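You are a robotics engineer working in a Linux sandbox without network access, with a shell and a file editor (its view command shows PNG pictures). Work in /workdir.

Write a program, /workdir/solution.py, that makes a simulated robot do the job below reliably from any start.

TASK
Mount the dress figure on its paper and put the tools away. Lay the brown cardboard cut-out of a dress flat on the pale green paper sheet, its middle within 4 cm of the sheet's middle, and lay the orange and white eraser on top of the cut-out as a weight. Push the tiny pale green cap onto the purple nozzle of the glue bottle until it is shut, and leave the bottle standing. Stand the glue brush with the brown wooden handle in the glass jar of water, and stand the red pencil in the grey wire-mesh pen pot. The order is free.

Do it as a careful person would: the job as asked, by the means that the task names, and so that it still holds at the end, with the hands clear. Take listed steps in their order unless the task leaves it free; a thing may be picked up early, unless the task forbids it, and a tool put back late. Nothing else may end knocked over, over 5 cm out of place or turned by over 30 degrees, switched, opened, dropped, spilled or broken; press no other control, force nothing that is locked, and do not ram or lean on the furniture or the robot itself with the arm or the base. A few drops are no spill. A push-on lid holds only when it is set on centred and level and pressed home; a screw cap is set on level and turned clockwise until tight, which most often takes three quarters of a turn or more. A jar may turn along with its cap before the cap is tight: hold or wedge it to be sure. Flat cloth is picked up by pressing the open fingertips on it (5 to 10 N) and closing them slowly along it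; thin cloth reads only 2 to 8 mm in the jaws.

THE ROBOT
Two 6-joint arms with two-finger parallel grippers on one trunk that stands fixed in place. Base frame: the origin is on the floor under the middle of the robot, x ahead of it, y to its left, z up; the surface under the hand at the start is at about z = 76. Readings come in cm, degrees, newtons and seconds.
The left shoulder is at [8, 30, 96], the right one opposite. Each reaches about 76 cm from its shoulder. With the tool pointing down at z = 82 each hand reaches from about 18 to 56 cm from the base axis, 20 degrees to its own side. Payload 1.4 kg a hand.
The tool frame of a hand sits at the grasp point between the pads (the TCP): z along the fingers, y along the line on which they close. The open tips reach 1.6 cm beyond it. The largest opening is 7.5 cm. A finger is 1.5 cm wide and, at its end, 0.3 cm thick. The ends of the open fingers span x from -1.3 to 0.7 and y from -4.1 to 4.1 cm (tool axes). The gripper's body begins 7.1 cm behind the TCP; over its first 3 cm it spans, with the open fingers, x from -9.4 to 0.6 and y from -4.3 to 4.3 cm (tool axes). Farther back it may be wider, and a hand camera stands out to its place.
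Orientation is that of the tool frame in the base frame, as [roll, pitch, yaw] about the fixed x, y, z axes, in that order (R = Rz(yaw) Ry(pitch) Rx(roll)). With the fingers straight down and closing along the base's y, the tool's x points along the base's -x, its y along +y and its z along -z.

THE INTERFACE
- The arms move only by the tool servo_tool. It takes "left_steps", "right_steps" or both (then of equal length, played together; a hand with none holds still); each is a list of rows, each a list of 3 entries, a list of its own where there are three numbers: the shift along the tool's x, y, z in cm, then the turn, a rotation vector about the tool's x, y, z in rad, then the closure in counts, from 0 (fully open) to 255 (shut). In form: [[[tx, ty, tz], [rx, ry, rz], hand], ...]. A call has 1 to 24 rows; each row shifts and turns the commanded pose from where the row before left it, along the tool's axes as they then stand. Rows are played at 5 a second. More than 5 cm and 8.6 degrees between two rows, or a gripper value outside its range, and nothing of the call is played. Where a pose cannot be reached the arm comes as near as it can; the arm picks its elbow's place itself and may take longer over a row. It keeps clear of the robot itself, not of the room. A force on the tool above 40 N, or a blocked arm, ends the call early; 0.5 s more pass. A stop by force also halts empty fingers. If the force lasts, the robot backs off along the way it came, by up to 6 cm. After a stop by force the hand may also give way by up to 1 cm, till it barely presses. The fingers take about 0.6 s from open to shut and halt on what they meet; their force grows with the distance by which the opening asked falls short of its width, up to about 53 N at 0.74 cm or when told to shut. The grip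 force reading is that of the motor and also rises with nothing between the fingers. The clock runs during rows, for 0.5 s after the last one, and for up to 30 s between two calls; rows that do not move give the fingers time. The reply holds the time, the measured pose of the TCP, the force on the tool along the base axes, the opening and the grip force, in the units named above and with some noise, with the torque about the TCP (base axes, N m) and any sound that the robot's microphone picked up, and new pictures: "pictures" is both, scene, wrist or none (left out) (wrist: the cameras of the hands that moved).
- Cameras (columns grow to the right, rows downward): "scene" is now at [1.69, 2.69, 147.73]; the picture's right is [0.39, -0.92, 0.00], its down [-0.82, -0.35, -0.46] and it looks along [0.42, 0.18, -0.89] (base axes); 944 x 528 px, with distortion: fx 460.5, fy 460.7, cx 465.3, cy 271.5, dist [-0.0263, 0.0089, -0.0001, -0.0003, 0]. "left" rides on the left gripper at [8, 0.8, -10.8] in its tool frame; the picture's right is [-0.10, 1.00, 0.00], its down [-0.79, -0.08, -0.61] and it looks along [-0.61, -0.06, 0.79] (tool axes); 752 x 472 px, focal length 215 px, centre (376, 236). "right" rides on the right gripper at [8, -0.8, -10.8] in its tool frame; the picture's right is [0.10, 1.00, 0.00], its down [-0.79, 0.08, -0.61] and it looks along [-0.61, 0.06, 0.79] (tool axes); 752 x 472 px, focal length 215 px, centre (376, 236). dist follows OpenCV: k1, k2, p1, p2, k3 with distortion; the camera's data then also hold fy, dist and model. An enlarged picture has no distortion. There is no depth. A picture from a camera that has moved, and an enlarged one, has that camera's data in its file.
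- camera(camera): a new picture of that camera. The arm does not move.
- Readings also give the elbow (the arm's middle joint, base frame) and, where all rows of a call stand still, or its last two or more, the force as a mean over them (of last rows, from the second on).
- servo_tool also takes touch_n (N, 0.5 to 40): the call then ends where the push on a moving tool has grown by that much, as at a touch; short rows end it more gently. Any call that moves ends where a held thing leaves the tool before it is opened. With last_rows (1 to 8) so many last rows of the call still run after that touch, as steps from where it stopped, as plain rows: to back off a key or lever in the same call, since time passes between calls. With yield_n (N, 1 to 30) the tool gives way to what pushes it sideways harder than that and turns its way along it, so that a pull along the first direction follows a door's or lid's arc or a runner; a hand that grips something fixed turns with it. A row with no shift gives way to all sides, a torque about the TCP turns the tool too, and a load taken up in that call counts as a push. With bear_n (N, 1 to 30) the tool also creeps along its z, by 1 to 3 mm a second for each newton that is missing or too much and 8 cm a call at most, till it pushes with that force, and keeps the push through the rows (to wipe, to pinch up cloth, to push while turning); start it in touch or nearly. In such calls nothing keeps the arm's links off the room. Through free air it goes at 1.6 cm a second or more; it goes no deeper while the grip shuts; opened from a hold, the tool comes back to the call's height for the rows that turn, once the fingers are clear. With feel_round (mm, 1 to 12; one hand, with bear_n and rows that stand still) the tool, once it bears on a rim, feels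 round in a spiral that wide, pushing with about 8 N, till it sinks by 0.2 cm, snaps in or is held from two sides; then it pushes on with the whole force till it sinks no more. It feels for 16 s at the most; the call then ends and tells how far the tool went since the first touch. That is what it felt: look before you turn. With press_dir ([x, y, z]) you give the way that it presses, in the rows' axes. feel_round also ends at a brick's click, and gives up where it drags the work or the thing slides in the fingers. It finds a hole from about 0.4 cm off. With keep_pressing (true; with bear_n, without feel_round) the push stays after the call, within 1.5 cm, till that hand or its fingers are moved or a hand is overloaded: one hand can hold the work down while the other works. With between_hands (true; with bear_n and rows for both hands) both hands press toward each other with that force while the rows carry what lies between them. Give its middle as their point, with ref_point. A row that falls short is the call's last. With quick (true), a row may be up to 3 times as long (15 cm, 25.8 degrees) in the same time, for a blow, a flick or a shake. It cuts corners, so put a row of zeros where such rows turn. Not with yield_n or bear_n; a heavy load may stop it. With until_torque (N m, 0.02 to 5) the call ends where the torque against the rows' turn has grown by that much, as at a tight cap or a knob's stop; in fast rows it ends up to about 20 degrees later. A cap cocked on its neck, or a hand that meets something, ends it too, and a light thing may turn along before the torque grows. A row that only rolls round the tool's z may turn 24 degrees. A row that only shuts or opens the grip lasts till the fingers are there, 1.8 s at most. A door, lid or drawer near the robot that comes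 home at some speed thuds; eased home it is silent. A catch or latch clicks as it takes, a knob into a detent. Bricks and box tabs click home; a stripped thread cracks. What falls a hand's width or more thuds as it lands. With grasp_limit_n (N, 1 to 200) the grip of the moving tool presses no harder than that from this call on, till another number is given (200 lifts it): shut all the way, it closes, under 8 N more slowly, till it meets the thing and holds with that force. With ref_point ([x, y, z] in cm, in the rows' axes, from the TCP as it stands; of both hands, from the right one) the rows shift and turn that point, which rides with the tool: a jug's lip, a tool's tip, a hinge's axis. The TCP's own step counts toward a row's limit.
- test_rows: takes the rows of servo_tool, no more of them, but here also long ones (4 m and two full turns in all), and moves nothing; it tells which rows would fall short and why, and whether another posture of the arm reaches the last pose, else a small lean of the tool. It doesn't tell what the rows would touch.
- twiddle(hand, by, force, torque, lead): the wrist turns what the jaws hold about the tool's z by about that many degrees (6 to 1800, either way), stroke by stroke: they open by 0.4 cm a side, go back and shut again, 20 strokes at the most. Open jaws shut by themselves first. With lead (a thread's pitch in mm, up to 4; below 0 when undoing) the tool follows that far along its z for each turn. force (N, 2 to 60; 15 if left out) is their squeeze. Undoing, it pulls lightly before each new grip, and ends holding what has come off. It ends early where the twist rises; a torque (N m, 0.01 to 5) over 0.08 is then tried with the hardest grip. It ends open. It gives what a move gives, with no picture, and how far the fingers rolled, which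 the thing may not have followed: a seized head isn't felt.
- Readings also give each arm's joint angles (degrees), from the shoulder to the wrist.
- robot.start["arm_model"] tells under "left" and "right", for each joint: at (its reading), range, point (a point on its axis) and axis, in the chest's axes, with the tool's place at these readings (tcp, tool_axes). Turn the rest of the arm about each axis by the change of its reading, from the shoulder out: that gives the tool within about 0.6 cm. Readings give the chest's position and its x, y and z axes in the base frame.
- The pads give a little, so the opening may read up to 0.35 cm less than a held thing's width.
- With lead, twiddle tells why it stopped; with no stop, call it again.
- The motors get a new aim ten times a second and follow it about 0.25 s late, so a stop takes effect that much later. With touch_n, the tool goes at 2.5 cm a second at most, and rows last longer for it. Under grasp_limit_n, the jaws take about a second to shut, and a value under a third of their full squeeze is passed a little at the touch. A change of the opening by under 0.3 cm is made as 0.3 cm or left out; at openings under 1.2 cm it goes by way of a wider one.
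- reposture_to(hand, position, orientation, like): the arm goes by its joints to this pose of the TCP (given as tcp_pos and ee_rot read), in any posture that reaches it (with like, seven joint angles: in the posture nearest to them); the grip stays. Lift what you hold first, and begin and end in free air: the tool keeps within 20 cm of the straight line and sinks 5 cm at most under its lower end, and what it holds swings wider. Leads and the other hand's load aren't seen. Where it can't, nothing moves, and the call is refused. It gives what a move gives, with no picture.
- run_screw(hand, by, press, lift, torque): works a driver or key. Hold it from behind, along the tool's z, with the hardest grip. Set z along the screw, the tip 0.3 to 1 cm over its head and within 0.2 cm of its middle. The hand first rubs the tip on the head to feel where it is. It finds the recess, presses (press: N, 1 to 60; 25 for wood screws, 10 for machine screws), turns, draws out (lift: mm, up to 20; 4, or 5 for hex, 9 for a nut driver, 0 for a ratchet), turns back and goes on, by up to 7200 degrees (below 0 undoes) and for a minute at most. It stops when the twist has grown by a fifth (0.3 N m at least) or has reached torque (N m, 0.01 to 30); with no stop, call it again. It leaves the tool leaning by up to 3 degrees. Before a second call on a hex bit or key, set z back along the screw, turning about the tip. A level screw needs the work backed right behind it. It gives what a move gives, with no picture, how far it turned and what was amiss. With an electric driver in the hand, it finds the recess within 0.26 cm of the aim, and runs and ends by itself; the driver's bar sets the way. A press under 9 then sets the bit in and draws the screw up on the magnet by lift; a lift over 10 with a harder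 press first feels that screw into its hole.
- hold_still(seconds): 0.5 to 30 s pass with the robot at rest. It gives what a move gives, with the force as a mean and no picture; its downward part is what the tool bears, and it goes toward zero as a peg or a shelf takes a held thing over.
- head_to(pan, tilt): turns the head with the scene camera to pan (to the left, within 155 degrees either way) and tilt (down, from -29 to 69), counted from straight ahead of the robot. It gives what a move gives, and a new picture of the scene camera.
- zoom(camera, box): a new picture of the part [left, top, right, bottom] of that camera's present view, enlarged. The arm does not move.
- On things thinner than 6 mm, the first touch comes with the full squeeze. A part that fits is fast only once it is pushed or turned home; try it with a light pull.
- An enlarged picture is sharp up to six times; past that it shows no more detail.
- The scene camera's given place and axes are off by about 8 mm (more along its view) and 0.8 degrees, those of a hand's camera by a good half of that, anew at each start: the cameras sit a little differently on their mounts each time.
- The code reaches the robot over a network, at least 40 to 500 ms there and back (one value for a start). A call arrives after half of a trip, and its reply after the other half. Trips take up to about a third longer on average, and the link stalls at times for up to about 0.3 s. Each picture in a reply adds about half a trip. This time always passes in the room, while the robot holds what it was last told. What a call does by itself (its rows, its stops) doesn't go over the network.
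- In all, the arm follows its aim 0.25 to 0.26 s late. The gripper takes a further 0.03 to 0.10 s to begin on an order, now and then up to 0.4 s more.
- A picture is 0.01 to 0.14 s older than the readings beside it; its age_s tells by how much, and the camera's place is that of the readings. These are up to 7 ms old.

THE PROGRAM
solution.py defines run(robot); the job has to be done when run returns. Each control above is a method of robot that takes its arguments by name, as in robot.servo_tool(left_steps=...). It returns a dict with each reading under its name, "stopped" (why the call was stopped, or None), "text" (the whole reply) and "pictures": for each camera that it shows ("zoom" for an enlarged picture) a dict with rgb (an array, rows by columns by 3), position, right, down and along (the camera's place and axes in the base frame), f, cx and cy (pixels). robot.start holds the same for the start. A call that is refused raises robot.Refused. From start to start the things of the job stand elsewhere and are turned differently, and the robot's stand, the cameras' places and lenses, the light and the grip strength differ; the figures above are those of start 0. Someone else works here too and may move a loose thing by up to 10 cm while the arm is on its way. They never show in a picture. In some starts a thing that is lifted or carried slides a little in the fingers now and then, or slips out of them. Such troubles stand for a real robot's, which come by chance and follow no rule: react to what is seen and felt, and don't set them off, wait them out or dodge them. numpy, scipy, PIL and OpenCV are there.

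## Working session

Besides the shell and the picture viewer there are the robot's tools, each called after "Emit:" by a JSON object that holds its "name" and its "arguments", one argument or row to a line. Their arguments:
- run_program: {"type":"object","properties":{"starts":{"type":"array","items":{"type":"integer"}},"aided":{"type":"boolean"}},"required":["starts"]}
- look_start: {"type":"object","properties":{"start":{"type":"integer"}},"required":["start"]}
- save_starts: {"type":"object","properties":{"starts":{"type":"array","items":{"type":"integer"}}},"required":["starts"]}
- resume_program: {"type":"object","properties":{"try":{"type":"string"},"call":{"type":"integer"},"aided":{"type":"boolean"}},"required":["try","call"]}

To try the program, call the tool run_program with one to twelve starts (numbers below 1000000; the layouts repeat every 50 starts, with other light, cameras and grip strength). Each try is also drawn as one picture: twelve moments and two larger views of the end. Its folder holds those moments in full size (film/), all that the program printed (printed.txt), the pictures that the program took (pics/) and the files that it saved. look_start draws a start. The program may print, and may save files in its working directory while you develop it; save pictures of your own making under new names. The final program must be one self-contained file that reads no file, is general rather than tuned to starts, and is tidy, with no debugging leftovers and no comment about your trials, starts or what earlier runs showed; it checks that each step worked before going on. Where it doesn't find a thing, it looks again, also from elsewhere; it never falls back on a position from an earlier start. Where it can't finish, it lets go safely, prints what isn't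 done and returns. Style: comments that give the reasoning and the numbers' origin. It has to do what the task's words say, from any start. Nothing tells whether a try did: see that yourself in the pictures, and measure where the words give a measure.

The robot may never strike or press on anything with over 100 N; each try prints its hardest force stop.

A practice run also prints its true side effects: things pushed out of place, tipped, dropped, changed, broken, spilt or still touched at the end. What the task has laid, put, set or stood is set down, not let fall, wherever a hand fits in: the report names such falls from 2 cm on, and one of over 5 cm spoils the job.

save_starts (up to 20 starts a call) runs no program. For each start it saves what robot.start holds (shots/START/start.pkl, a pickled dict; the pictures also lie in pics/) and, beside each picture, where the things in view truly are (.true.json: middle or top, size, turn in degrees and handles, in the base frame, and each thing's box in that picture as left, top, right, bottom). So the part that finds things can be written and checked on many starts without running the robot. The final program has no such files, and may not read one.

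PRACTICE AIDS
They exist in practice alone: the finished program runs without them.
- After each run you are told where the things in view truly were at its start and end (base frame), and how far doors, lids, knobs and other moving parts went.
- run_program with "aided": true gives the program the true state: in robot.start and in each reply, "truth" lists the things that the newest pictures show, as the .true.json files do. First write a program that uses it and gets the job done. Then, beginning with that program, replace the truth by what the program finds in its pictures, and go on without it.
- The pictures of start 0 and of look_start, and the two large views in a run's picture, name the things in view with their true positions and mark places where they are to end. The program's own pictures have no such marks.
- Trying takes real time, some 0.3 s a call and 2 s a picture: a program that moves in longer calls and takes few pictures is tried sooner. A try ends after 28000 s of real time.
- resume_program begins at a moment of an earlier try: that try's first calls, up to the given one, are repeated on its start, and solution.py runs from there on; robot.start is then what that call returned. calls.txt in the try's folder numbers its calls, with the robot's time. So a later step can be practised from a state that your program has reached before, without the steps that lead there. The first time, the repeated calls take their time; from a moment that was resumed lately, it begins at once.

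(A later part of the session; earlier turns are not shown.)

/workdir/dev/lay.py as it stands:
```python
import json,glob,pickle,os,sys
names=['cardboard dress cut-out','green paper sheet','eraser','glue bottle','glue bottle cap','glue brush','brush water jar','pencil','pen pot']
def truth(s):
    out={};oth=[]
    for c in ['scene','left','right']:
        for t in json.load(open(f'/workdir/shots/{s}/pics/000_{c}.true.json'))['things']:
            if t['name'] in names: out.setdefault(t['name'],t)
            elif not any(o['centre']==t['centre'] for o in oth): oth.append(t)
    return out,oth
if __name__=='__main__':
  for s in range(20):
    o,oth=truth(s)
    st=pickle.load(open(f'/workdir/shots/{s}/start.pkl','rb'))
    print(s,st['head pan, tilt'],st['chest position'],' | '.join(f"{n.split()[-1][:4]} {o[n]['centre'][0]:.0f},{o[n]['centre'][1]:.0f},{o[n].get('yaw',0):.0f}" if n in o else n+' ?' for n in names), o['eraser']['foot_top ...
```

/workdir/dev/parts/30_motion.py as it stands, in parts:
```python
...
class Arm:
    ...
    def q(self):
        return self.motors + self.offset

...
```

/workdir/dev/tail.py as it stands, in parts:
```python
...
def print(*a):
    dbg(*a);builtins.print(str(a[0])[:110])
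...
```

```bash
cd /workdir; cat dev/parts/30_motion.py dev/parts/28_body.py
```

```text
# ---------------------------------------------------------------- moving the arms

class Arm:
    """One arm. `motors` are its readings; `q` and `pose` are corrected by the calibration.

    Each joint acts as a spring toward its command, against dry friction. So a command is put
    ahead by the joint's play in the direction of travel, and further ahead to make a force.
    """

    PLAY = rad([0.2, 0.65, 0.4, 0.3, 0.35, 0.3])            # measured by reversing each joint
    STICKY = [(1, rad(0.7)), (0, rad(0.35)), (2, rad(0.5))]     # joints, and the least moves that they follow
    STIFFNESS = np.array([8e3, 8e3, 8e3, 1e3, 1e3, 1e3])    # N cm per radian, measured by pressing on the table
    FULL = 7.5                                              # the largest opening

    def __init__(self, rig, side):
        start = rig.robot.start
        self.rig, self.side = rig, side
        self.nominal = Chain(start, side)                           # as the robot reckons
        self.chain, self.offset = Chain(start, side), np.zeros(6)   # as calibrated
        self.motors = self.command = self.nominal.read(start, side)
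        p, R = self.nominal.pose(self.motors)
        eye, axes = camera_pose(start["pictures"][side])
        self.mount = R.T @ (eye - p), R.T @ axes
        self.closure, self.anchored = 0, False

    @property
    def q(self):
        return self.motors + self.offset

    @property
    def pose(self):
        return self.chain.pose(self.q)

    @property
    def width(self):
        return self.rig.reply[self.side + "_width"]

    def commands(self, path, pace):
        """One command for each row along the joint waypoints, eased in and out.

        At pace 1 a row is 4 cm or 7 degrees (the limits are 5 cm and 8.6 degrees).
        """
        path = np.vstack([self.motors, np.reshape(path, (-1, 6)) - self.offset])
        dense = np.vstack([path[:1]] + [np.linspace(a, b, 13)[1:] for a, b in zip(path, path[1:])])
        p, R = self.chain.pose(dense)
        turns = np.maximum(norm(rotvec(inverse(R[:-1]) @ R[1:])), np.abs(np.diff(dense, axis=0)).max(1))
        length = np.r_[0, np.cumsum(np.maximum(norm(np.diff(p, axis=0)) / 4, turns / rad(7)) / pace + 1e-9)]
        shares = np.r_[0.45, np.ones(int(length[-1] + 0.2)), 0.6, 0.25]
        marks = np.r_[0, np.cumsum(shares)] / shares.sum() * length[-1]
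        aims = np.column_stack([np.interp(marks, length, joint) for joint in dense.T])
        commands, lead = [], np.zeros(6)        # a joint that is to stand still is left slack, so that it cannot jerk
        for before, aim in zip(aims, aims[1:]):
            pull = np.clip(np.abs(aim - before) / rad(0.05), 0, 1)
            lead = lead + pull * (self.PLAY * np.sign(aim - before) - lead)
            commands.append(aim + lead)
        return commands

    def rows(self, commands):
        """The rows that lead through the commands; a step too long for one row is split."""
        chain = [self.command]
        for command in commands:
            (a, b), (A, B) = self.chain.pose(np.array([chain[-1], command]))
            count = 1 + int(max(norm(b - a) / 4.8, norm(rotvec(A.T @ B)) / rad(8.3)))
            chain += list(np.linspace(chain[-1], command, count + 1)[1:])
        p, R = self.chain.pose(np.array(chain))
        shifts, turns = apply(inverse(R[:-1]), np.diff(p, axis=0)), rotvec(inverse(R[:-1]) @ R[1:])
        return [[shift.tolist(), turned.tolist(), self.closure] for shift, turned in zip(shifts, turns)]

    def anchor(self):
        """Gives the command as a whole pose: rows are relative, and each stop sets it anew, by a little."""
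        p, R = self.nominal.pose(self.command)
        self.rig.call(self.rig.robot.reposture_to, hand=self.side, position=p.tolist(),
                      orientation=Rotation.from_matrix(R).as_euler("xyz", degrees=True).tolist(),
                      like=list(self.rig.reply[self.side + "_joint angles"]))
        self.anchored = True

    def travel(self, space, q, pace=1.0):
        self.rig.send({self: self.commands(space.route(self.q, q), pace)}, rest=1)

    def slide(self, goal, R=None, pace=0.4):
        """Moves the TCP in a straight line, at the attitude R or else the present one."""
        p, now = self.pose
        path = self.chain.solve(np.linspace(p, goal, 2 + int(norm(goal - p) / 1.5))[1:], now if R is None else R)
        if not np.isfinite(path).all():
            raise Trouble("the arm cannot reach along its way")
        self.rig.send({self: self.commands(path, pace)})

    def inch(self, goal, R=None, pace=0.3):
        """A short, exact move. A heavy joint that would move too little to break free is left alone,
        and the lighter ones make up for it, which turns the tool by a degree or two.
        """
        q, free = self.chain.solve(goal, self.pose[1] if R is None else R), np.array([1, 1, 1, 1, 1, 0])
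        if not np.isfinite(q).all():
            raise Trouble("the arm cannot reach along its way")
        for joint, least in self.STICKY:
            if abs(q[joint] - self.q[joint]) < least:
                q[joint], free[joint] = self.q[joint], 0
                J = self.chain.jacobian(q)[:3] * free
                q += J.T @ np.linalg.solve(J @ J.T + 25 * np.eye(3), goal - self.chain.pose(q)[0])
        self.rig.send({self: self.commands(q, pace)})

    def settle(self, goal, across, upward):
        """Trims what friction leaves of the TCP's error, till it is within the two tolerances."""
        for _ in range(4):
            miss = goal - self.pose[0]
            if abs(miss[2]) > upward:
                self.inch(goal)
            elif norm(miss[:2]) > across:
                self.inch(goal - miss[2] * UP)

    def lead(self, force):
        """How far each joint's command must be ahead for the tool to push with a force."""
        return force @ self.chain.jacobian(self.q)[:3] / self.STIFFNESS

    def bear(self, force):
        """Makes the hand, where it is, bear down with this force."""
        self.rig.send({self: list(np.linspace(self.command, self.motors + self.lead(-force * UP), 5)[1:])})

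    def touch_down(self, goal, R, beyond=1.6):
        """Lowers to `goal` and on by up to `beyond` till the hand meets something, and bears on that with 4 N.

        A step is what 2 N bend the arm by, but no less than friction leaves; lagging by one is a touch.
        """
        step = np.clip(self.chain.jacobian(self.q)[2] @ self.lead(2 * UP), 0.3, 0.4)
        for depth in np.arange(step, beyond + step / 2, step):
            self.slide(goal - depth * UP, R, 0.12)
            if self.pose[0][2] > goal[2] - depth + 0.9 * step:
                return self.bear(4)

    def push(self, q, force):
        """Presses straight down with `force` from the posture q, or till the robot stops it, then lets up."""
        with contextlib.suppress(Trouble):
            self.rig.send({self: list(np.linspace(self.command, q - self.offset + self.lead(-force * UP), 9)[1:])}, rest=2)
        self.bear(0)

    def open(self, width, rows=1):
        """Sets the opening, over several rows where the fingers are to part gently."""
        for step in np.linspace(self.width, width, rows + 1)[1:]:
            self.closure = int(255 * np.clip(1 - step / self.FULL, 0, 1))
            self.rig.send({self: [self.command]})

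    def shut(self, squeeze):
        self.closure = 255
        self.rig.send({self: [self.command]}, rest=3, grasp_limit_n=squeeze)


class Rig:
    """The robot with its calibration: plays commands and takes pictures."""

    def __init__(self, robot):
        self.robot, self.reply, self.heard = robot, robot.start, []
        self.arms = [Arm(self, "left"), Arm(self, "right")]
        self.calibration = Calibration(self.arms)

    def note(self, reply):
        self.reply = reply
        self.heard.append(reply.get("heard") or "")
        for arm in self.arms:
            arm.motors = arm.nominal.read(reply, arm.side)

    def call(self, move, **arguments):
        """Makes a move and notes its readings; a move that is refused or cut short is trouble."""
        try:
            self.note(move(**arguments))
        except self.robot.Refused as refusal:
            raise Trouble(refusal) from None
        if self.reply["stopped"] or "out of reach" in self.reply["text"]:
            for arm in self.arms:       # the robot has put its commands back to where the arms are
                arm.command, arm.anchored = arm.motors, False
            raise Trouble(self.reply["stopped"] or "a pose was out of reach")

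    def send(self, commands, rest=0, **options):
        """Plays each arm's commands, all arms together, then `rest` still rows."""
        rows = {arm: arm.rows(own) for arm, own in commands.items()}
        count = max(map(len, rows.values())) + rest
        for arm, own in rows.items():
            own += [[[0, 0, 0], [0, 0, 0], arm.closure]] * (count - len(own))
        for part in np.array_split(np.arange(count), -(-count // 24)):
            steps = {arm.side + "_steps": own[part[0]:part[-1] + 1] for arm, own in rows.items()}
            self.call(self.robot.servo_tool, **steps, **options)
        for arm, own in commands.items():
            arm.command = own[-1]

    def view(self, picture, arm=None, white=None):
        if arm:
            return View(picture, lambda view: self.calibration.hand_camera_pose(arm, view.motors + view.sag), arm, white)
        given = camera_pose(picture)
        return View(picture, lambda view: self.calibration.scene_pose(given), white=white)

    def look(self, arm=None):
        """A picture from an arm's hand, or else from the head."""
        camera = arm.side if arm else "scene"
        return self.view(self.robot.camera(camera=camera)["pictures"][camera], arm)

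    def zoom(self, view, point, radius):
        """An enlargement that shows `radius` round a point; the camera must not have moved since `view`."""
        half = np.clip(view.f[0] * radius / norm(point - view.p), view.size[1] / 12, view.size[1] / 2)
        half = half * view.size / view.size[1]
        middle = np.clip(view.project(point), half, view.size - half)
        reply = self.robot.zoom(camera=view.arm.side if view.arm else "scene",
                                box=np.rint(np.r_[middle - half, middle + half]).astype(int).tolist())
        return self.view(reply["pictures"]["zoom"], view.arm, view.white)


# ---------------------------------------------------------------- keeping clear

def hand_spheres(width):
    """Rows of centre and radius, in tool axes, that fill the hand at an opening.

    A finger is a plate that widens from 1.4 cm at its tip to 10 cm at the palm, and thickens
    from 0.3 to 2.4 cm. Behind the palm come the motor, and the camera on its boom.
    """
    spheres = []
    for z, r, back, count in ((1.35, 0.25, -0.7, 2), (0, 0.4, -2.1, 3), (-1.6, 0.65, -3.6, 3),
                              (-3.3, 0.9, -5.2, 4), (-5.2, 1.2, -8.6, 4)):
        spheres += [(x, side * (width / 2 + r), z, r) for x in np.linspace(0.65 - r, back, count) for side in (-1, 1)]
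    spheres += [(x, y, -7.3, 1.4) for x in np.linspace(-0.6, -8.4, 4) for y in (-3, 0, 3)]
    return np.array(spheres + [(-4.4, 0, -11, 3.2), (-4.4, 0, -14.5, 3.2), (1, 0, -12.2, 1.5),
                               (5, 0, -12.2, 1.5), (8.8, 0, -11.9, 2.8)])


def arm_spheres(chain, q):
    """Centres and radii along the arm, from the wrist's motor back to the upper arm."""
    shoulder, elbow, wrist, pivot, link, _ = chain.skeleton(q)
    centres = [pivot - 5 * link[..., 0], pivot - 8 * link[..., 0], pivot]
    centres += [wrist + (elbow - wrist) * t for t in (0, 0.2, 0.4, 0.6, 0.8, 1)]
    centres += [elbow + (shoulder - elbow) * 0.25]
    return np.stack(centres, -2), np.array([3.5, 3.5, 3.5, 4.5, 4, 4, 4, 4.5, 5.5, 4.5])


def load_spheres(shape, hold):
    """Spheres, in tool axes, that fill a thing held at the pose `hold` in the tool's frame."""
    bulk = shape.bulk or [(-shape.reach, shape.reach, 1.0)]
    return np.array([[*(hold.p + x * hold.R[:, 0]), r] for low, high, r in bulk
                     for x in np.linspace(low + r, high - r, 2 + int((high - low) / 3))])


def outside(beyond):
    """The signed distance to a box or cylinder, from the distances beyond each pair of its faces."""
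    return norm(np.maximum(beyond, 0)) + np.minimum(beyond.max(-1), 0)


class Space:
    """The room for an arm at one opening and with one load, among the given things."""

    FLOOR = TABLE + 15.0                # travel above this passes over the bottle, the tallest thing
    # The robot's plate juts over the table: middle and half size. On it stand the mast and the arms' bases.
    PLATE = np.array([[0.0, 0.0, 83.0], [15.3, 43.2, 3.0]])
    POSTS = [(np.array([0.0, 0.0, 116.0]), UP, 30.0, 3.5), (np.array([6.0, 30.0, 92.0]), UP, 7.0, 5.5),
             (np.array([6.0, -30.0, 92.0]), UP, 7.0, 5.5)]

    def __init__(self, arm, things, width, load=np.zeros((0, 4))):
        self.arm, self.chain = arm, arm.chain
        self.hand, self.loaded = np.vstack([hand_spheres(width), load]), len(load)
        self.cylinders = self.POSTS + [(thing.at((low + high) / 2), thing.R[:, 0], (high - low) / 2, r)
                                       for thing in things if thing.p is not None for low, high, r in thing.shape.bulk]

    def spheres(self, q):
        """Centres and radii: of the hand, of its load, and of the arm."""
        p, R = self.chain.pose(q)
        links, radii = arm_spheres(self.chain, q)
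        return np.concatenate([p[..., None, :] + self.hand[:, :3] @ inverse(R), links], -2), np.r_[self.hand[:, 3], radii]

    def gaps(self, q):
        """For each posture: the least gap to anything, and the height of the lowest point."""
        points, radii = self.spheres(q)
        (hand, links), link_radii = np.split(points, [len(self.hand)], -2), radii[len(self.hand):]
        gap = outside(np.abs(points - self.PLATE[0]) - self.PLATE[1])
        for middle, axis, half, radius in self.cylinders:
            along = (points - middle) @ axis
            out = np.stack([np.abs(along) - half, norm(points - middle - along[..., None] * axis) - radius], -1)
            gap = np.minimum(gap, outside(out))
        # The fingers' ends and the load may meet the table; the hand may not meet its own arm.
        height = points[..., 2] - TABLE
        raised = np.r_[self.hand[:len(self.hand) - self.loaded, 2] < -3, [False] * self.loaded, link_radii > 0]
        gap = np.minimum(gap, np.where(raised, height, 99)) - radii
        free = (self.hand[:, 2] > -6) | (self.hand[:, 0] > 4)
        own = norm(hand[..., free, None, :] - links[..., None, 4:, :]) - self.hand[free, 3, None] - link_radii[4:]
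        return np.minimum(gap.min(-1), own.min((-1, -2))), (points[..., 2] - radii).min(-1)

    def slack(self, q):
        """Degrees to the nearest joint limit; the arm follows badly within 14 of a straight elbow."""
        low = np.maximum(self.chain.low, [-9, -9, rad(14) - self.chain.bend, -9, -9, -9])
        motors = q - self.arm.offset
        return np.nan_to_num(np.degrees(np.minimum(motors - low, self.chain.high - motors)).min(-1), nan=-99)

    def strain(self, q):
        """A cost for each posture: it grows near limits and obstacles, and is infinite at them.

        A tightly folded arm costs too, as it is too stiff to touch things lightly.
        """
        slack = self.slack(q)
        cost, usable = np.full(slack.shape, np.inf), slack > 2
        gap = self.gaps(q[usable])[0]
        cost[usable] = np.where(gap > 0.5, 2 * ramp(slack[usable], 14, 2) ** 2 + 3 * ramp(gap, 3, 0.5) ** 2, np.inf)
        return cost + 3 * np.nan_to_num(ramp(q[..., 2], rad(128), rad(155))) ** 2

    def route(self, start, goal):
        """Joint waypoints that keep clear and do their travel above the floor level.

        The shortest way is sought in a graph of both ends, raised copies of them and a few high postures.
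        """
        nodes = [start, goal]
        for q in (start, goal):
            p, R = self.chain.pose(q)
            inward = unit((self.chain.base - p) * [1, 1, 0])
            nodes += [self.chain.solve(p + side + up * UP, R) for up in (0, 5, 10, 15, 22)
                      for side in (0 * UP, 4 * inward, 10 * inward, [5, 0, 0], [11, 0, 0])][1:]
            nodes += [np.r_[q[0], rad([shoulder, 70, 60]), share * q[4:]] for shoulder in (5, 25) for share in (0, 1)]
        nodes = np.array(nodes)
        nodes = np.vstack([nodes[:2], nodes[2:][np.isfinite(self.strain(nodes[2:]))]])
        # An end that is tight or low already must not bar every way from it.
        gaps, lowest = self.gaps(nodes[:2])
        needed, ground = min(1.0, gaps.min() - 0.2), min(TABLE + 2.0, lowest.min() - 0.3)
        first, second = np.triu_indices(len(nodes), 1)
        q = np.linspace(nodes[first], nodes[second], 7)
        gap, low = self.gaps(q)
        steps = np.diff(self.chain.pose(q)[0], axis=0)
        turning = np.abs(q[1] - q[0]).max(-1)
        danger = 6 * ramp(low, self.FLOOR, self.FLOOR - 8) + 6 * ramp(gap, 4, 0.5) ** 2
        lengths = (norm(steps) + 10 * turning + (danger[1:] + danger[:-1]) / 2 * (norm(steps[..., :2]) + 10 * turning))
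        graph = np.zeros((len(nodes),) * 2)
        graph[first, second] = np.where((gap.min(0) > needed) & (low.min(0) > ground), 3 + lengths.sum(0), 0)
        while True:
            before = dijkstra(graph, directed=False, indices=1, return_predecessors=True)[1]
            if before[0] < 0:
                raise Trouble("there is no clear way")
            way = [0]
            while way[-1] != 1:
                way.append(before[way[-1]])
            gap, low = self.gaps(np.linspace(nodes[way[:-1]], nodes[way[1:]], 40))
            blocked = np.flatnonzero((gap.min(0) <= needed) | (low.min(0) <= ground))
            if len(blocked) == 0:
                return nodes[way[1:]]
            for k in blocked:
                graph[way[k], way[k + 1]] = graph[way[k + 1], way[k]] = 0
```

```bash
cd /workdir; cat dev/parts/25_see.py dev/parts/10_kin.py; cat dev/t_plan.py; cat dev/ed.py
```

```text
# ---------------------------------------------------------------- finding things

class Edge:
    """Points on the border of a patch of one colour, with their outward normals.

    An edge that faces away from the camera is seen `rise` higher (the top of a side wall).
    `depth` is how far inward from each point the patch has its middle.
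    """

    def __init__(self, colour, weight, points, normals, depth, rise=0.0):
        self.colour, self.weight, self.rise = colour, weight, rise
        self.points, self.normals = np.float32(points), np.float32(normals)
        self.depth = np.float32(np.broadcast_to(depth, len(points)))


def slab(colour, profile, low, high, count):
    """The edge of a flat thing, symmetric about its x axis; `profile` lists (x, half width)."""
    half = np.array(profile, float)
    loop = np.vstack([half, half[::-1] * [1, -1], half[:1]])
    length = np.r_[0, np.cumsum(norm(np.diff(loop, axis=0)))]
    at = (np.arange(count) + 0.5) / count * length[-1]
    here, ahead = (np.column_stack([np.interp(s, length, c) for c in loop.T] + [np.full(count, low)])
                   for s in (at, at + 0.01))
    return Edge(colour, 1.0, here, unit(np.cross(UP, ahead - here)), half[:, 1].max() / 2, high - low)


def arc(colour, weight, x, radius, middle, half=80, count=7, outward=1, depth=9.0, lip=0.0):
    """Part of a circle round a thing's x axis; angles are degrees from the side facing the camera.

    `lip` leans the normals along the axis, so that the edge also shows from the side.
    """
    out = turn(0, rad(middle + np.linspace(-half, half, count))) @ UP
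    return Edge(colour, weight, radius * out + [x, 0, 0], unit(outward * out + [lip, 0, 0]), min(radius, depth))


def flanks(colour, weight, profile, count):
    """The two side lines of a round thing; `profile` lists (x, radius)."""
    stations, radii = np.transpose(profile)
    x, side = grid(np.linspace(stations[0], stations[-1], 2 * count + 1)[1::2], [-1, 1])
    radius = np.interp(x, stations, radii)
    return Edge(colour, weight, np.column_stack([x, radius * side, 0 * x]), np.outer(side, [0, 1, 0]), radius)


def end(colour, weight, x, outward):
    return Edge(colour, weight, [[x, 0, 0]], [[outward, 0, 0]], 1.0)


def cap_edges(x):
    """The cap, a cone 2.3 cm long, with its open rim at x."""
    rim, top = (x, 0.75), (x + 2.3, 0.52)
    return [flanks("mint", 1, [rim, top], 4), arc("mint", 0.8, *rim, 0, lip=-0.7), arc("mint", 0.8, *top, 180, lip=0.7)]


class Shape:
    """What a thing looks like. Its x axis is its long one; round things spin on it to face a camera.

    On the table it has the attitude `rest`, its origin `level` above the top, and looks the same again
    after a turn by `symmetry` (0: any turn). The first edge's colour shows `core` above its origin,
    or `ring` to one side of that where something may lie on it.
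    `bulk` lists cylinders (from x, to x, radius) that hold it. A score of `sure` is a clear sighting.
    """

    def __init__(self, edges, bulk, sure, symmetry=0.0, flat=False, rest=np.eye(3), level=0.0,
                 core=0.0, ring=0.0, step=0.5):
        self.edges, self.bulk, self.sure, self.flat = edges, bulk, sure, flat
        self.symmetry, self.rest, self.level, self.step = symmetry, rest, level, step
        self.cores = core * UP + np.unique(ring * heading(rad(np.arange(0, 360, 45))), axis=0)
        self.reach = max(norm((edge.points @ rest.T)[:, :2]).max() for edge in edges)
        self.turns = np.arange(0, symmetry, min(1.3 * step / self.reach, 0.3)) if symmetry else np.zeros(1)
        self.slides = np.diag([1, 1, 1, 1, 1, 1 / self.reach])[[0, 1, 5] if symmetry else [0, 1]]

    def score(self, view, p, R, gap):
        """For each pose, the share of the outline that shows as a step in colour (1: all of it)."""
        p = np.reshape(p, (-1, 3))
        eye, R = view.p - p, np.broadcast_to(R, (len(p), 3, 3))
        if not self.flat:
            side = unit(np.cross(eye, R[..., 0])) * np.copysign(1, np.sum(eye * R[..., 0], -1, keepdims=True))
            R = np.stack([R[..., 0], side, np.cross(R[..., 0], side)], -1)
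        axes, origin = np.float32(inverse(R) @ view.R), np.float32(-eye @ view.R)[:, None]
        total = 0.0
        for edge in self.edges:
            points, normals = edge.points @ axes + origin, edge.normals @ axes
            if edge.rise:
                points += edge.rise * axes[:, 2:] * (np.sum(points * normals, -1, keepdims=True) > 0)
            pairs = np.stack([points - np.minimum(gap, edge.depth)[:, None] * normals, points + gap * normals])
            inner, outer = sample(view.colour(edge.colour), view.image(pairs), np.nan)
            step = np.nan_to_num(inner - outer)
            soft = 0.08 if edge.colour == "grey" else 0.4      # glass and mesh are faint
            total = total + edge.weight * (1 + soft) * np.mean(step / (np.abs(step) + soft), -1)
        return total / sum(edge.weight for edge in self.edges)

    def search(self, view, middle, radius, count=3):
        """The likeliest poses on the table within `radius` of `middle`, from one picture."""
        x, y = grid(*[np.arange(-radius, radius, self.step)] * 2)
        p = np.column_stack([x + middle[0], y + middle[1], np.full(len(x), TABLE + self.level)])
        shown = sample(view.colour(self.edges[0].colour), view.project(p[:, None] + self.cores)).max(1) > 0.3
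        p, Rs = p[shown & (np.hypot(x, y) < radius)], turn(2, self.turns) @ self.rest
        scores = np.array([self.score(view, p, R, self.step) for R in Rs] if len(p) else [[]])
        found = []
        while len(found) < count and scores.size and scores.max() > 0.25:
            k, i = np.unravel_index(scores.argmax(), scores.shape)
            found.append((p[i], Rs[k]))
            scores[:, norm(p - p[i]) < 3] = 0
        return found

    def refine(self, views, p, R, moves, gaps):
        """Climbs the score over `moves` (rows of shift and turn for a step of 1 cm), ever finer."""
        steps = np.transpose(grid(*[[0, -1, 1]] * len(moves))) @ moves
        for gap in gaps:
            for size in (gap, gap / 2, gap / 4):
                for _ in range(5):
                    ps, Rs = p + size * steps[:, :3], rot(size * steps[:, 3:]) @ R
                    best = sum(self.score(view, ps, Rs, gap) for view in views).argmax()
                    p, R = ps[best], Rs[best]
                    if best == 0:
                        break
        return p, R


# Sizes in cm, measured on enlarged pictures.
UPRIGHT = turn(1, -np.pi / 2)
DRESS = [(-8.6, 2.4), (-8.2, 2.35), (-7.65, 0.65), (-3.95, 0.65), (-3.8, 3.35), (-1.5, 3.25), (0.3, 2.7),
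         (1.75, 1.95), (2.85, 1.3), (4.5, 1.65), (6.2, 2.2), (6.95, 0.6), (8.0, 0.75), (8.6, 0.3)]
SEAT, TIP = 10.9, 12.8                  # the heights of the shut cap's rim and of the nozzle's tip
BOTTLE = [flanks("purple", 1, [(9.3, 1.12), (10.5, 1.1)], 3), arc("purple", 1, 9.3, 1.12, 0),
          flanks("label", 0.8, [(2, 1.95), (6, 1.95)], 4)]
BOTTLE_BULK = [(0, 8.5, 2.0), (8.5, 10.5, 1.2), (10.5, 13.1, 0.6)]
SHAPES = {
    "sheet": Shape([slab("sheet", [(-14.75, 10.5), (14.75, 10.5)], 0.1, 0.1, 40)], [], 0.25, np.pi, True,
                   ring=10.0, step=1.5),
    "cut-out": Shape([slab("brown", DRESS, 0.2, 0.3, 56)], [], 0.55, 2 * np.pi, True, core=0.3, step=0.6),
    # Only the orange sleeve stands out; the white end juts 2.3 cm from one of its ends.
    "eraser": Shape([slab("orange", [(-1.95, 1.1), (1.95, 1.1)], -0.6, 0.6, 24)], [(-4.2, 4.2, 1.0)], 0.5,
                    np.pi, True, level=0.6, core=0.6, step=0.4),
    "pencil": Shape([flanks("red", 1, [(-6.7, 0.39), (6.7, 0.39)], 12), end("red", 0.1, -6.7, -1),
                     end("red", 0.1, 6.7, 1)], [(-8.8, 8.8, 0.4)], 0.6, np.pi, level=0.4),
    "brush": Shape([flanks("brown", 1, [(-9.2, 0.2), (-1, 0.55), (2, 0.58), (4.8, 0.48)], 10),
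                    flanks("brown", 0.3, [(7.1, 0.85), (9.2, 0.9)], 2), end("brown", 0.1, -9.2, -1),
                    end("brown", 0.1, 4.8, 1), end("brown", 0.1, 7.1, -1), end("brown", 0.1, 9.2, 1)],
                   [(-9.2, 9.2, 0.7)], 0.72, 2 * np.pi, level=0.6),
    "cap": Shape(cap_edges(0), [(0, 2.3, 0.75)], 0.65, rest=UPRIGHT, core=1.2, step=0.3),
    "fallen cap": Shape(cap_edges(0), [(0, 2.3, 0.75)], 0.76, 2 * np.pi, rest=turn(1, 0.1), level=0.75, step=0.3),
    "bottle": Shape(BOTTLE + [arc("purple", 0.7, 10.5, 1.1, 180), flanks("purple", 0.5, [(11.6, 0.33), (12.8, 0.17)], 3)],
                    BOTTLE_BULK, 0.42, rest=UPRIGHT, core=10.0, step=0.4),
    "shut bottle": Shape(BOTTLE + cap_edges(SEAT), BOTTLE_BULK, 0.42, rest=UPRIGHT, core=10.2, ring=0.9, step=0.3),
    # The jar shows by the water in it, which stands 4.4 cm high, and by its rim.
    "jar": Shape([arc("grey", 1.5, 4.4, 3.2, 180, count=11), arc("grey", 0.7, 4.4, 3.2, 0, 50),
                  flanks("grey", 0.7, [(0.6, 3.3), (4.4, 3.3)], 4), arc("grey", 0.7, 0.4, 3.2, 0),
                  arc("grey", 1, 8.7, 3.3, 180, count=11, depth=0.2),
                  arc("grey", 0.7, 8.5, 2.9, 180, 60, outward=-1, depth=0.2)],
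                 [(0, 8.8, 3.5)], 0.47, rest=UPRIGHT, core=4.4, step=0.4),
    "pot": Shape([arc("grey", 1, 0.8, 4.1, 180), arc("grey", 1, 0.1, 4.15, 0),
                  flanks("grey", 1, [(1, 4.1), (9, 4.1)], 5), arc("grey", 1, 9.6, 4.15, 180, count=11, depth=0.2),
                  arc("grey", 1, 9.0, 3.8, 180, 60, outward=-1, depth=0.2),
                  arc("grey", 1, 9.4, 3.65, 0, 60, outward=-1, depth=0.2)],
                 [(0, 9.8, 4.1)], 0.5, rest=UPRIGHT, core=0.5, step=0.4),
}


class Thing:
    """A thing of the job, the shapes that it may take, and its shape and pose as last seen (None: lost)."""

    def __init__(self, *names):
        self.name, self.shapes = names[0], [SHAPES[name] for name in names]
        self.shape, self.p, self.R = self.shapes[0], None, None
        self.shown = np.inf             # its score in the head's picture when it was last found
        self.laid = False               # set down by a hand since it was last gripped, and not let fall
        self.vessel = None              # what it has been stood in
        self.fast = False               # snapped onto another thing, and so no longer followed

    @property
    def pose(self):
        return Poses(self.p, self.R)

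    def at(self, x):
        return self.p + x * self.R[:, 0]

    def score(self, view):
        return self.shape.score(view, self.p, self.R, 0.5)[0]
import contextlib
import copy
import itertools

import cv2
import numpy as np
from scipy import ndimage
from scipy.sparse.csgraph import dijkstra
from scipy.spatial.transform import Rotation

# Lengths are in cm, angles in radians unless a name or a comment says degrees.
TABLE = 76.0
UP = np.array([0.0, 0.0, 1.0])
DOWN = np.diag([-1.0, 1.0, -1.0])       # the tool's axes with the fingers straight down
rad = np.radians


class Trouble(Exception):
    """A step did not work out; the job may look again and retry."""


# ---------------------------------------------------------------- geometry

def norm(v):
    return np.linalg.norm(v, axis=-1)


def unit(v):
    return np.asarray(v) / np.maximum(norm(v), 1e-9)[..., None]


def wrap(angle):
    return (angle + np.pi) % (2 * np.pi) - np.pi


def turn(axis, angle):
    """Rotation matrices about x, y or z (axis 0, 1, 2), one for each angle."""
    angle = np.asarray(angle, float)
    i, j = (axis + 1) % 3, (axis + 2) % 3
    R = np.zeros(angle.shape + (3, 3))
    R[..., axis, axis] = 1
    R[..., i, i] = R[..., j, j] = np.cos(angle)
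    R[..., j, i] = np.sin(angle)
    R[..., i, j] = -np.sin(angle)
    return R


def rot(vector):
    return Rotation.from_rotvec(vector).as_matrix()


def rotvec(R):
    return Rotation.from_matrix(R).as_rotvec()


def ramp(x, zero, one):
    return np.clip((x - zero) / (one - zero), 0, 1)


def apply(R, v):
    """R @ v for stacks of matrices and of vectors."""
    return (R @ np.asarray(v, float)[..., None])[..., 0]


def inverse(R):
    return np.swapaxes(R, -1, -2)


def heading(yaw):
    return np.stack([np.cos(yaw), np.sin(yaw), np.zeros_like(yaw)], -1)


def grid(*axes):
    """All combinations of the values on the axes, as one flat array for each axis."""
    return [a.ravel() for a in np.meshgrid(*[np.asarray(a, float) for a in axes], indexing="ij")]


class Poses:
    """One pose or a stack of them, with a cost for each."""

    def __init__(self, p, R, cost=0.0):
        self.p, self.R = np.asarray(p, float), np.asarray(R, float)
        self.cost = cost + np.zeros(self.p.shape[:-1])

    def __getitem__(self, k):
        return Poses(self.p[k], self.R[k], self.cost[k])


class Chain:
    """Closed-form kinematics of one arm, with the sizes of robot.start["arm_model"].

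    The joints are counted alike for both arms: azimuth, shoulder, elbow, wrist pitch,
    wrist swing (0 is straight) and roll. Within the joints' ranges a pose has one solution.
    """

    USED = [0, 1, 3, 4, 5, 6]           # the readings hold a seventh joint that is fixed

    def __init__(self, start, side):
        model = start["arm_model"][side]
        mirror = 1.0 if side == "left" else -1.0
        self.sign = np.array([-mirror, 1, 1, 1, -mirror, -mirror])
        limits = self.joints(np.transpose(model["range"]))
        self.low, self.high = limits.min(0), limits.max(0)
        at = self.joints(model["at"])
        base, shoulder, elbow, wrist, swing, _ = (np.array(model["point"])[self.USED]
                                                  + start["chest position"])
        self.base = np.array([base[0], base[1], shoulder[2]])
        self.lead = norm(shoulder - self.base)
        self.upper, self.fore = norm(elbow - shoulder), norm(wrist - elbow)
        self.bend = np.arccos((wrist - elbow)[2] / self.fore) - at[1] - at[2]
        link = apply(turn(2, at[0]) @ turn(1, at[1:4].sum()), UP)
        self.link = (swing - wrist) @ link
        tcp = np.array(model["tcp"]) + start["chest position"]
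        self.tool = np.array(model["tool_axes"]) @ (tcp - wrist - self.link * link) * [1, 0, 1]

    def joints(self, readings):
        return rad(np.asarray(readings, float)[..., self.USED] - [0, 0, 0, 0, 90, 0]) * self.sign

    def skeleton(self, q):
        """Shoulder, elbow, wrist and the hand's pivot; the axes of the wrist link and the tool."""
        q = np.asarray(q, float)
        plane = turn(2, q[..., 0])
        shoulder = self.base + self.lead * plane[..., 0]
        elbow = shoulder + self.upper * (plane @ turn(1, q[..., 1]))[..., 2]
        wrist = elbow + self.fore * (plane @ turn(1, q[..., 1] + q[..., 2] + self.bend))[..., 2]
        link = plane @ turn(1, q[..., 1:4].sum(-1))
        pivot = wrist + self.link * link[..., 2]
        return shoulder, elbow, wrist, pivot, link, link @ turn(0, q[..., 4]) @ turn(2, q[..., 5])

    def pose(self, q):
        *_, pivot, _, R = self.skeleton(q)
        return pivot + R @ self.tool, R

    def solve(self, p, R):
        """The joints for a pose; out of reach, the elbow's angle is NaN."""
        pivot = p - R @ self.tool - self.base
        azimuth = np.arctan2(pivot[..., 1], pivot[..., 0])
        M = turn(2, -azimuth) @ R
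        swing = np.arcsin(np.clip(-M[..., 1, 2], -1, 1))
        pitch = np.arctan2(M[..., 0, 2], M[..., 2, 2]) % (2 * np.pi)
        roll = np.arctan2(M[..., 1, 0], M[..., 1, 1])
        out = norm(pivot[..., :2]) - self.lead - self.link * np.sin(pitch)
        up = pivot[..., 2] - self.link * np.cos(pitch)
        cosine = (out**2 + up**2 - self.upper**2 - self.fore**2) / (2 * self.upper * self.fore)
        fold = np.arccos(np.where(np.abs(cosine) <= 1, cosine, np.nan))
        shoulder = np.arctan2(out, up) - np.arctan2(self.fore * np.sin(fold),
                                                    self.upper + self.fore * np.cos(fold))
        elbow = fold - self.bend
        return np.stack([azimuth, shoulder, elbow, pitch - shoulder - elbow, swing, roll], -1)

    def jacobian(self, q):
        """Shift and turn of the tool (6 rows) for each joint (6 columns)."""
        p, R = self.pose(q)
        ps, Rs = self.pose(q + 1e-4 * np.eye(6))
        return np.hstack([ps - p, rotvec(Rs @ R.T)]).T / 1e-4

    def read(self, reply, side):
        """The motors' angles. Joints are read to 0.1 degrees only; the TCP's 0.1 mm sharpens them."""
        q = self.joints(reply[side + "_joint angles"])
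        miss = np.array(reply[side + "_tcp_pos"]) - self.pose(q)[0]
        J = self.jacobian(q)[:3]
        return q + J.T @ np.linalg.solve(J @ J.T + 100 * np.eye(3), miss)
exec(open('/workdir/dev/replay.py').read())
sys.path.insert(0,'/workdir/dev');from lay import truth
NAME={'sheet':'green paper sheet','cut-out':'cardboard dress cut-out','eraser':'eraser','pencil':'pencil','brush':'glue brush','cap':'glue bottle cap','bottle':'glue bottle','jar':'brush water jar','pot':'pen pot'}
def world(s,W=None):
    T=truth(s)[0];W=W or {n:Thing(n) for n in NAME}
    for n in NAME:
        t=T.get(NAME[n]);w=W[n]
        if t is None: continue
        y=rad(t.get('yaw',0)+(90 if n=='cut-out' else 0));c=np.array(t['centre'],float)
        if n=='sheet':
            C=np.array(t['corners']);c=C.mean(0);e=max([C[1]-C[0],C[2]-C[1]],key=norm);y=np.arctan2(e[1],e[0])
        w.p=np.r_[(c+heading(np.array(y))*{'eraser':-1.15,'pencil':.4}.get(n,0))[:2],76+w.shape.level];w.R=turn(2,y)@w.shape.rest
    return W
if __name__=='__main__':
  for s in ([int(a) for a in sys.argv[1:]] or range(50)):
    job=Job(Fake(pickle.load(open(f'/workdir/shots/{s}/start.pkl','rb'))));W=world(s,{t.name:t for t in job.things});o=[];t0=time.time()
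    def room():
        x,y=np.meshgrid(np.arange(0,100,.5),np.arange(-80,80,.5));P=np.stack([x,y,0*x+76],-1);bare=x>17
        for t in job.things:
            if t.p is None: continue
            L=np.abs((P-t.p)@(t.R@t.shape.rest.T));E=np.abs(np.vstack([e.points for e in t.shape.edges])@t.shape.rest.T).max(0)+1
            bare&=~((L[...,0]<E[0])&(L[...,1]<E[1]))
        for q in truth(s)[1]: bare&=norm((P-q['centre'])[...,:2])>6
        d=np.float32(.5*ndimage.distance_transform_edt(bare));return lambda p:sample(d,2*(p[...,:2]+[0,80]))
    job.scout.room=room
    def drag(t,arm,hold,shift): o.append(f'RAKE {t.name} b{norm((tool_at(t.pose,hold).p+1.6*tool_at(t.pose,hold).R[:,2]-t.p)[:2]):.1f} {arm.side[0]} {shift[:2].round()} t{np.degrees(np.arccos(-tool_at(t.pose,hold).R[2,2])):.0f} e{np.degrees(arm.chain.solve(tool_at(t.pose,hold).p,tool_at(t.pose,hold).R)[2]):.0f}');t.p=t.p+shift
    def pick(step,arm,hold): job.held=step,arm,hold
    def put(step):
        _,arm,hold=job.held;tool=step.release(arm,hold);c=step.plan([arm])[0];t=step.thing
        if c>3 or isinstance(step,SetAside) or len(sys.argv)>1: o.append(f"{type(step).__name__[:5]} {t.name} {arm.side[0]} {c:.1f} t{np.degrees(np.arccos(-tool_at(t.pose,hold).R[2,2])):.0f}>{np.degrees(np.arccos(-tool.R[2,2])):.0f}")
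        t.p,t.R=tool.p+tool.R@hold.p,tool.R@hold.R;t.laid=True
        if isinstance(step,CapBottle): t.fast=True;t.p=None
    job.rake,job.pick,job.put=drag,pick,put
    for st in job.steps:
        for k in range(4):
            if not st.ready() or st.done(): break
            try: job.work(st)
            except Trouble as e: o.append(f'NONE {st.thing.name}');break
        if not st.done(): o.append('undone '+st.thing.name)
    if o: print(s,' | '.join(o),f'{time.time()-t0:.0f}s',flush=True)
def sub(f,a,b,n=1):
    s=open('/workdir/dev/parts/'+f).read();assert s.count(a)>=1,(f,a);open('/workdir/dev/parts/'+f,'w').write(s.replace(a,b) if n==0 else s.replace(a,b,n))
def between(f,a,b,new):
    s=open('/workdir/dev/parts/'+f).read();i=s.index(a);j=s.index(b,i) if b else len(s);open('/workdir/dev/parts/'+f,'w').write(s[:i]+new+s[j:])
```

```bash
cd /workdir; cat dev/parts/20_calib.py | head -150; python3 - <<'E'
import sys
sys.path.insert(0,'/workdir/dev')
from lay import truth
for s in (0,27,29):
    T,o=truth(s)[:2]
    for k,v in T.items(): print(s,k,v['centre'],v.get('yaw'))
    print([ (q['name'],q['centre']) for q in o])
E
```

```text
# ---------------------------------------------------------------- pictures and calibration

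def log_colours(rgb):
    """Three log levels for each pixel: lightness, green against red and blue, and red against blue."""
    red, green, blue = np.moveaxis(np.log(blur(rgb.astype(np.float32), 0.7) + 8), -1, 0)
    return np.stack([(red + green + blue) / 3, green - (red + blue) / 2, red - blue], -1)


def table_white(rgb, levels):
    """The white table's levels: it is the least green of what is bright, as the sheet is nearly as bright."""
    peak = rgb[::5, ::5].max(-1)
    bright = levels[::5, ::5][peak <= max(249, peak.min())]
    bright = bright[bright[:, 0] >= np.percentile(bright[:, 0], 65)]
    return np.median(bright[bright[:, 1] <= np.median(bright[:, 1])], 0)


# How much a pixel is of a colour, from its levels less the table's. Shadows change the lightness only.
COLOURS = {
    "sheet": lambda light, green, warm: ramp(green, 0.01, 0.13) * ramp(warm, 0.2, 0.05),
    "mint": lambda light, green, warm: ramp(green, 0.005, 0.09) * ramp(warm, 0.3, 0.15) * ramp(light, -1.6, -1.2),
    "label": lambda light, green, warm: ramp(green, 0.04, 0.15) * ramp(light, -0.5, -0.9) * ramp(warm, 0.2, 0.05),
    "brown": lambda light, green, warm: (ramp(warm, 0.08, 0.45) * ramp(warm, 1.1, 0.8)
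                                         * ramp(np.abs(green - 0.04), 0.2, 0.1)),
    # Glare pales orange to salmon, which is as warm as cardboard but less green.
    "orange": lambda light, green, warm: ramp(green, -0.22, -0.1) * np.maximum(
        ramp(warm, 0.45, 1.2), ramp(warm, 0.1, 0.4) * ramp(green, 0.0, -0.04)),
    "red": lambda light, green, warm: ramp(green, -0.03, -0.28) * ramp(warm, 0.1, 0.4),
    "purple": lambda light, green, warm: ramp(green, -0.02, -0.17) * ramp(warm, 0.3, 0.1) * ramp(light, -0.3, -0.8),
    "grey": lambda light, green, warm: (ramp(light, 0.3, -1.1) * ramp(light, -2.0, -1.5)
                                        * ramp(np.hypot(2 * green, warm), 0.4, 0.22)),
    "bare": lambda light, green, warm: ((np.hypot(2 * green, warm) < 0.17) & (light > -0.8)
                                        & (blur(np.abs(light - blur(light, 3.0)), 1.5) < 0.04)),
}


class View:
    """A picture without distortion. `place` gives the camera's pose as now calibrated."""

    def __init__(self, picture, place, arm=None, white=None):
        self.rgb, self.place, self.arm = picture["rgb"], place, arm
        if arm:
            self.motors, self.sag = arm.motors, np.zeros(6)
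        self.f = np.array([picture["f"], picture.get("fy", picture["f"])], float)
        self.c = np.array([picture["cx"], picture["cy"]], float)
        self.size = np.array(self.rgb.shape[1::-1])
        if np.any(picture.get("dist", 0)):
            K = np.array([[self.f[0], 0, self.c[0]], [0, self.f[1], self.c[1]], [0, 0, 1]])
            self.rgb = cv2.undistort(self.rgb, K, np.array(picture["dist"], float))
        self.levels, self.maps = log_colours(self.rgb), {}
        self.white = table_white(self.rgb, self.levels) if white is None else white
        self.update()

    def update(self):
        self.p, self.R = self.place(self)

    def image(self, local):
        """The pixels of points given in the camera's axes."""
        return local[..., :2] / np.maximum(local[..., 2:], 1e-3) * self.f + self.c

    def project(self, points):
        return self.image((np.asarray(points) - self.p) @ self.R)

    def local_rays(self, pixels):
        xy = (np.asarray(pixels, float) - self.c) / self.f
        return np.concatenate([xy, np.ones_like(xy[..., :1])], -1)

    def hit(self, pixels, z):
        """Where the pixels' rays meet the height z."""
        rays = self.local_rays(pixels) @ self.R.T
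        return self.p + rays * ((z - self.p[2]) / np.minimum(rays[..., 2], -1e-3))[..., None]

    def holds(self, pixels, margin=0):
        return np.all((pixels >= margin) & (pixels <= self.size - 1 - margin), -1)

    def pixels(self):
        return np.stack(np.meshgrid(np.arange(self.size[0]), np.arange(self.size[1])), -1)

    def colour(self, name):
        """A map of how much each pixel is of one of the COLOURS."""
        if name not in self.maps:
            self.maps[name] = COLOURS[name](*np.moveaxis(self.levels - self.white, -1, 0)).astype(np.float32)
        return self.maps[name]

    def veiled(self, centres, radii):
        """A copy that is blank wherever one of the spheres would be seen."""
        rays, ways = unit(self.local_rays(self.pixels()[2::4, 2::4]) @ self.R.T), centres - self.p
        covered = np.any(rays @ ways.T > np.sqrt(np.maximum(norm(ways) ** 2 - radii**2, 0)), -1)
        other = copy.copy(self)
        other.levels, other.maps = self.levels.copy(), {}
        other.levels[cv2.resize(np.uint8(covered), self.size.tolist()) > 0] = np.nan
        return other


def camera_pose(picture):
    u, _, vt = np.linalg.svd(np.column_stack([picture[k] for k in ("right", "down", "along")]))
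    return np.array(picture["position"], float), u @ vt


def sample(image, pixels, border=0.0):
    """Bilinear samples of an image at an array of pixels of any shape."""
    flat = np.clip(pixels, -9999, 9999).reshape(-1, 2).astype(np.float32)
    padded = np.resize(flat, (-(-len(flat) // 1024), 1024, 2))      # remap limits a side's length
    out = cv2.remap(image, padded, None, cv2.INTER_LINEAR, borderValue=(border,) * 4)
    return out.reshape((-1,) + image.shape[2:])[:len(flat)].reshape(pixels.shape[:-1] + image.shape[2:])


def blur(image, sigma):
    return cv2.GaussianBlur(image, (0, 0), sigma)


def texture(rgb):
    """Band-passed log colour, which the cameras' gains and casts drop out of."""
    level = np.log(rgb.astype(np.float32) + 25)
    return blur(level, 1.0) - blur(level, 4.0)


def fingertip(view, due):
    """The pixel of a fingertip due near `due`: the top of the dark wedge that rises from below."""
    offsets = np.stack(np.meshgrid(np.arange(-16, 16, 0.25), np.arange(-14, 24, 0.25)), -1)
    level = sample(view.rgb.mean(-1, dtype=np.float32), due + offsets)
    dark, light = np.percentile(level[-20:], 15), np.median(level[:30])
    labels, _ = ndimage.label(level < (dark + light) / 2)
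    rows, columns = np.nonzero(labels == np.bincount(labels[-1], minlength=2)[1:].argmax() + 1)
    if light < 2 * dark or len(rows) == 0 or rows.min() == 0:
        return None
    top = rows < rows.min() + 6
    return due + offsets[rows.min(), 0] + [0.25 * columns[top].mean(), 0]


class Calibration:
    """Finds where the hands and cameras truly are.

    The hands lie several degrees from their readings: each joint has an offset and each arm's
    base a shift. Corners seen by the scene camera are found again in the hands' pictures, and one
    bundle adjustment fits these errors, the cameras' mounts and the corners' heights to them.
    The fingertips, which a hand's camera always sees, tie its mount to the hand.
    """

    # x holds the scene camera's shift and turn, then for each arm six joint offsets, the base's shift
    # and the camera's shift and turn. Their spreads follow the errors that the interface states.
    SPREAD = np.r_[[0.7, 0.7, 1.2], rad([0.5] * 3),
                   np.tile(np.r_[rad([0.8, 0.6, 1, 2.5, 2.5, 2.5]), 0.7, 0.4, 0.4, [0.6] * 3, rad([0.3] * 3)], 2)]
    SAG = rad(0.17)                     # backlash and bending: each picture's own error in each joint
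    PATCH = 11                          # half the side of a matched patch, in pixels
    TIPS = np.array([[0.57, -3.93, 1.6], [0.57, 3.93, 1.6]])    # the open fingers' ends, tool axes

    def __init__(self, arms):
        self.arms, self.x = arms, np.zeros(len(self.SPREAD))
0 cardboard dress cut-out [57.0, -18.0, 76.2] -42.0
0 green paper sheet [34.0, -7.0, 76.2] None
0 eraser [65.8, 2.2, 76.6] 81.0
0 glue bottle [48.0, 12.3, 82.4] 113.0
0 glue brush [31.8, 39.0, 76.6] -95.0
0 brush water jar [58.0, -1.2, 80.4] -158.0
0 pencil [46.6, 33.0, 76.4] 107.0
0 pen pot [68.1, 15.4, 80.9] 11.0
0 glue bottle cap [38.0, 15.0, 77.1] -90.0
[('rolled paper rose', [57.0, -48.5, 76.6]), ('masking tape roll', [65.0, 40.0, 76.9]), ('rolled paper rose', [61.5, -52.5, 76.6]), ('cardboard base', [34.9, 64.8, 76.5]), ('wooden star', [71.0, -47.2, 76.2]), ('wooden star', [69.6, -52.6, 76.2]), ('photo frame', [77.6, 31.6, 76.5])]
27 cardboard dress cut-out [30.3, -36.3, 76.2] 142.0
27 green paper sheet [15.6, -25.4, 76.2] None
27 eraser [37.0, -49.0, 76.6] -32.0
27 glue bottle [30.9, -7.3, 82.4] 80.0
27 glue brush [45.4, 6.5, 76.6] -63.0
27 brush water jar [46.5, -38.7, 80.4] -38.0
27 pencil [53.1, -14.5, 76.4] -27.0
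27 pen pot [46.1, -22.9, 80.9] -128.0
27 glue bottle cap [33.9, -12.7, 77.1] -135.0
[('cardboard base', [67.0, 24.7, 76.5]), ('photo frame', [73.6, -29.0, 76.5]), ('masking tape roll', [70.7, -14.1, 76.9])]
29 cardboard dress cut-out [21.9, -42.9, 76.2] -147.0
29 green paper sheet [12.0, -21.9, 76.2] None
29 eraser [40.4, -49.0, 76.6] -130.0
29 glue bottle [37.8, -8.1, 82.4] -159.0
29 glue brush [59.8, 1.2, 76.6] 61.0
29 brush water jar [32.0, -26.7, 80.4] -57.0
29 pencil [39.7, 2.6, 76.4] 120.0
29 pen pot [43.7, -36.1, 80.9] 39.0
29 glue bottle cap [30.4, -9.2, 77.1] -135.0
[('cardboard base', [63.5, 28.2, 76.5]), ('photo frame', [70.1, -25.5, 76.5]), ('masking tape roll', [67.2, -10.6, 76.9]), ('printer print key', [77.2, -47.7, 79.1]), ('printer cord', [71.1, -58.9, 76.5]), ('ruler', [29.3, -71.8, 76.1]), ('lake photo', [79.9, 14.1, 76.1])]
```

```bash
cd /workdir; grep -n -i "brush" runs/017_start203/debug.txt | tail -20; echo; grep -n -i "brush" runs/017_start230/debug.txt | tail -20
```

```text
8:21    spot brush 11 True 0.74/0.67 [21.81 19.47 76.6 ] ([22.4, 19.8, 76.6], 12.0, 1)
56:173  plan StandIn brush inf None
57:173  plan SetAside brush 2.2 left
58:176    spot brush hand True 0.67/0.63 [21.88 19.72 76.6 ] ([22.4, 19.8, 76.6], 12.0, 1)
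59:176   measure brush True
60:183 lifted brush l tilt20 w0.73 bel [22.32 19.86 80.44] true ([22.7, 20.0, 80.7], 12.0, 12) tgt None
61:188 over brush l tilt21 w0.73 bel [37.94 32.07 80.37] true ([38.7, 31.9, 80.9], 90.0, 11) tgt None
62:197    spot brush 1 True 0.98/0.92 [37.91 31.59 76.6 ] ([38.4, 31.8, 76.5], 90.0, 9)
63:197  plan StandIn brush 0.3 left
64:201    spot brush hand True 0.85/0.85 [37.59 31.56 76.6 ] ([38.4, 31.8, 76.5], 90.0, 9)
65:201   measure brush True
66:210 lifted brush l tilt10 w0.61 bel [37.35 31.66 80.8 ] true ([38.1, 31.9, 80.6], 90.0, 10) tgt (array([58.27, -0.7 , 76.  ]), ([58.6, -0.2, 80.4], -27.0, 0))
69:218 over brush l tilt62 w0.61 bel [58.83 -2.13 96.44] true ([59.3, -1.5, 96.0], 111.0, 72) tgt (array([58.27, -0.7 , 76.  ]), ([58.6, -0.2, 80.4], -27.0, 0))
71:231    spot brush 1 True 0.71/0.65 [59.1  -2.65 85.04] ([59.6, -2.0, 84.3], 114.0, 59)

8:21    spot brush 11 True 0.93/0.85 [30.38 28.19 76.6 ] ([30.7, 28.3, 76.6], -28.0, 1)
82:230  plan StandIn brush 5.4 left
83:230  plan SetAside brush 0.5 left
84:233    spot brush hand True 0.98/0.88 [30.16 28.25 76.6 ] ([30.7, 28.3, 76.6], -28.0, 1)
85:233   measure brush True
86:242 lifted brush l tilt10 w0.64 bel [30.24 28.34 81.29] true ([30.8, 28.3, 81.2], -27.0, 7) tgt None
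87:249 over brush l tilt11 w0.64 bel [53.87 40.13 80.71] true ([54.1, 40.4, 80.6], 91.0, 9) tgt None
88:258    spot brush 1 True 0.95/0.82 [53.72 40.22 76.6 ] ([54.0, 40.6, 76.5], 91.0, 9)
89:258  plan StandIn brush 0.3 left
90:262    spot brush hand True 0.84/0.70 [53.75 40.28 76.6 ] ([54.0, 40.6, 76.5], 91.0, 9)
91:262   measure brush True
92:271 lifted brush l tilt10 w0.62 bel [53.58 40.25 80.95] true ([53.8, 40.7, 80.8], 90.0, 10) tgt (array([52.9 , -1.25, 76.  ]), ([53.4, -0.8, 80.4], 144.0, 0))
95:277 over brush l tilt62 w0.62 bel [53.32 -2.73 96.33] true ([54.0, -2.2, 96.0], 112.0, 73) tgt (array([52.9 , -1.25, 76.  ]), ([53.4, -0.8, 80.4], 144.0, 0))
97:290    spot brush 1 True 0.80/0.71 [52.12 -2.38 84.66] ([54.1, -2.7, 84.3], 109.0, 58)
```

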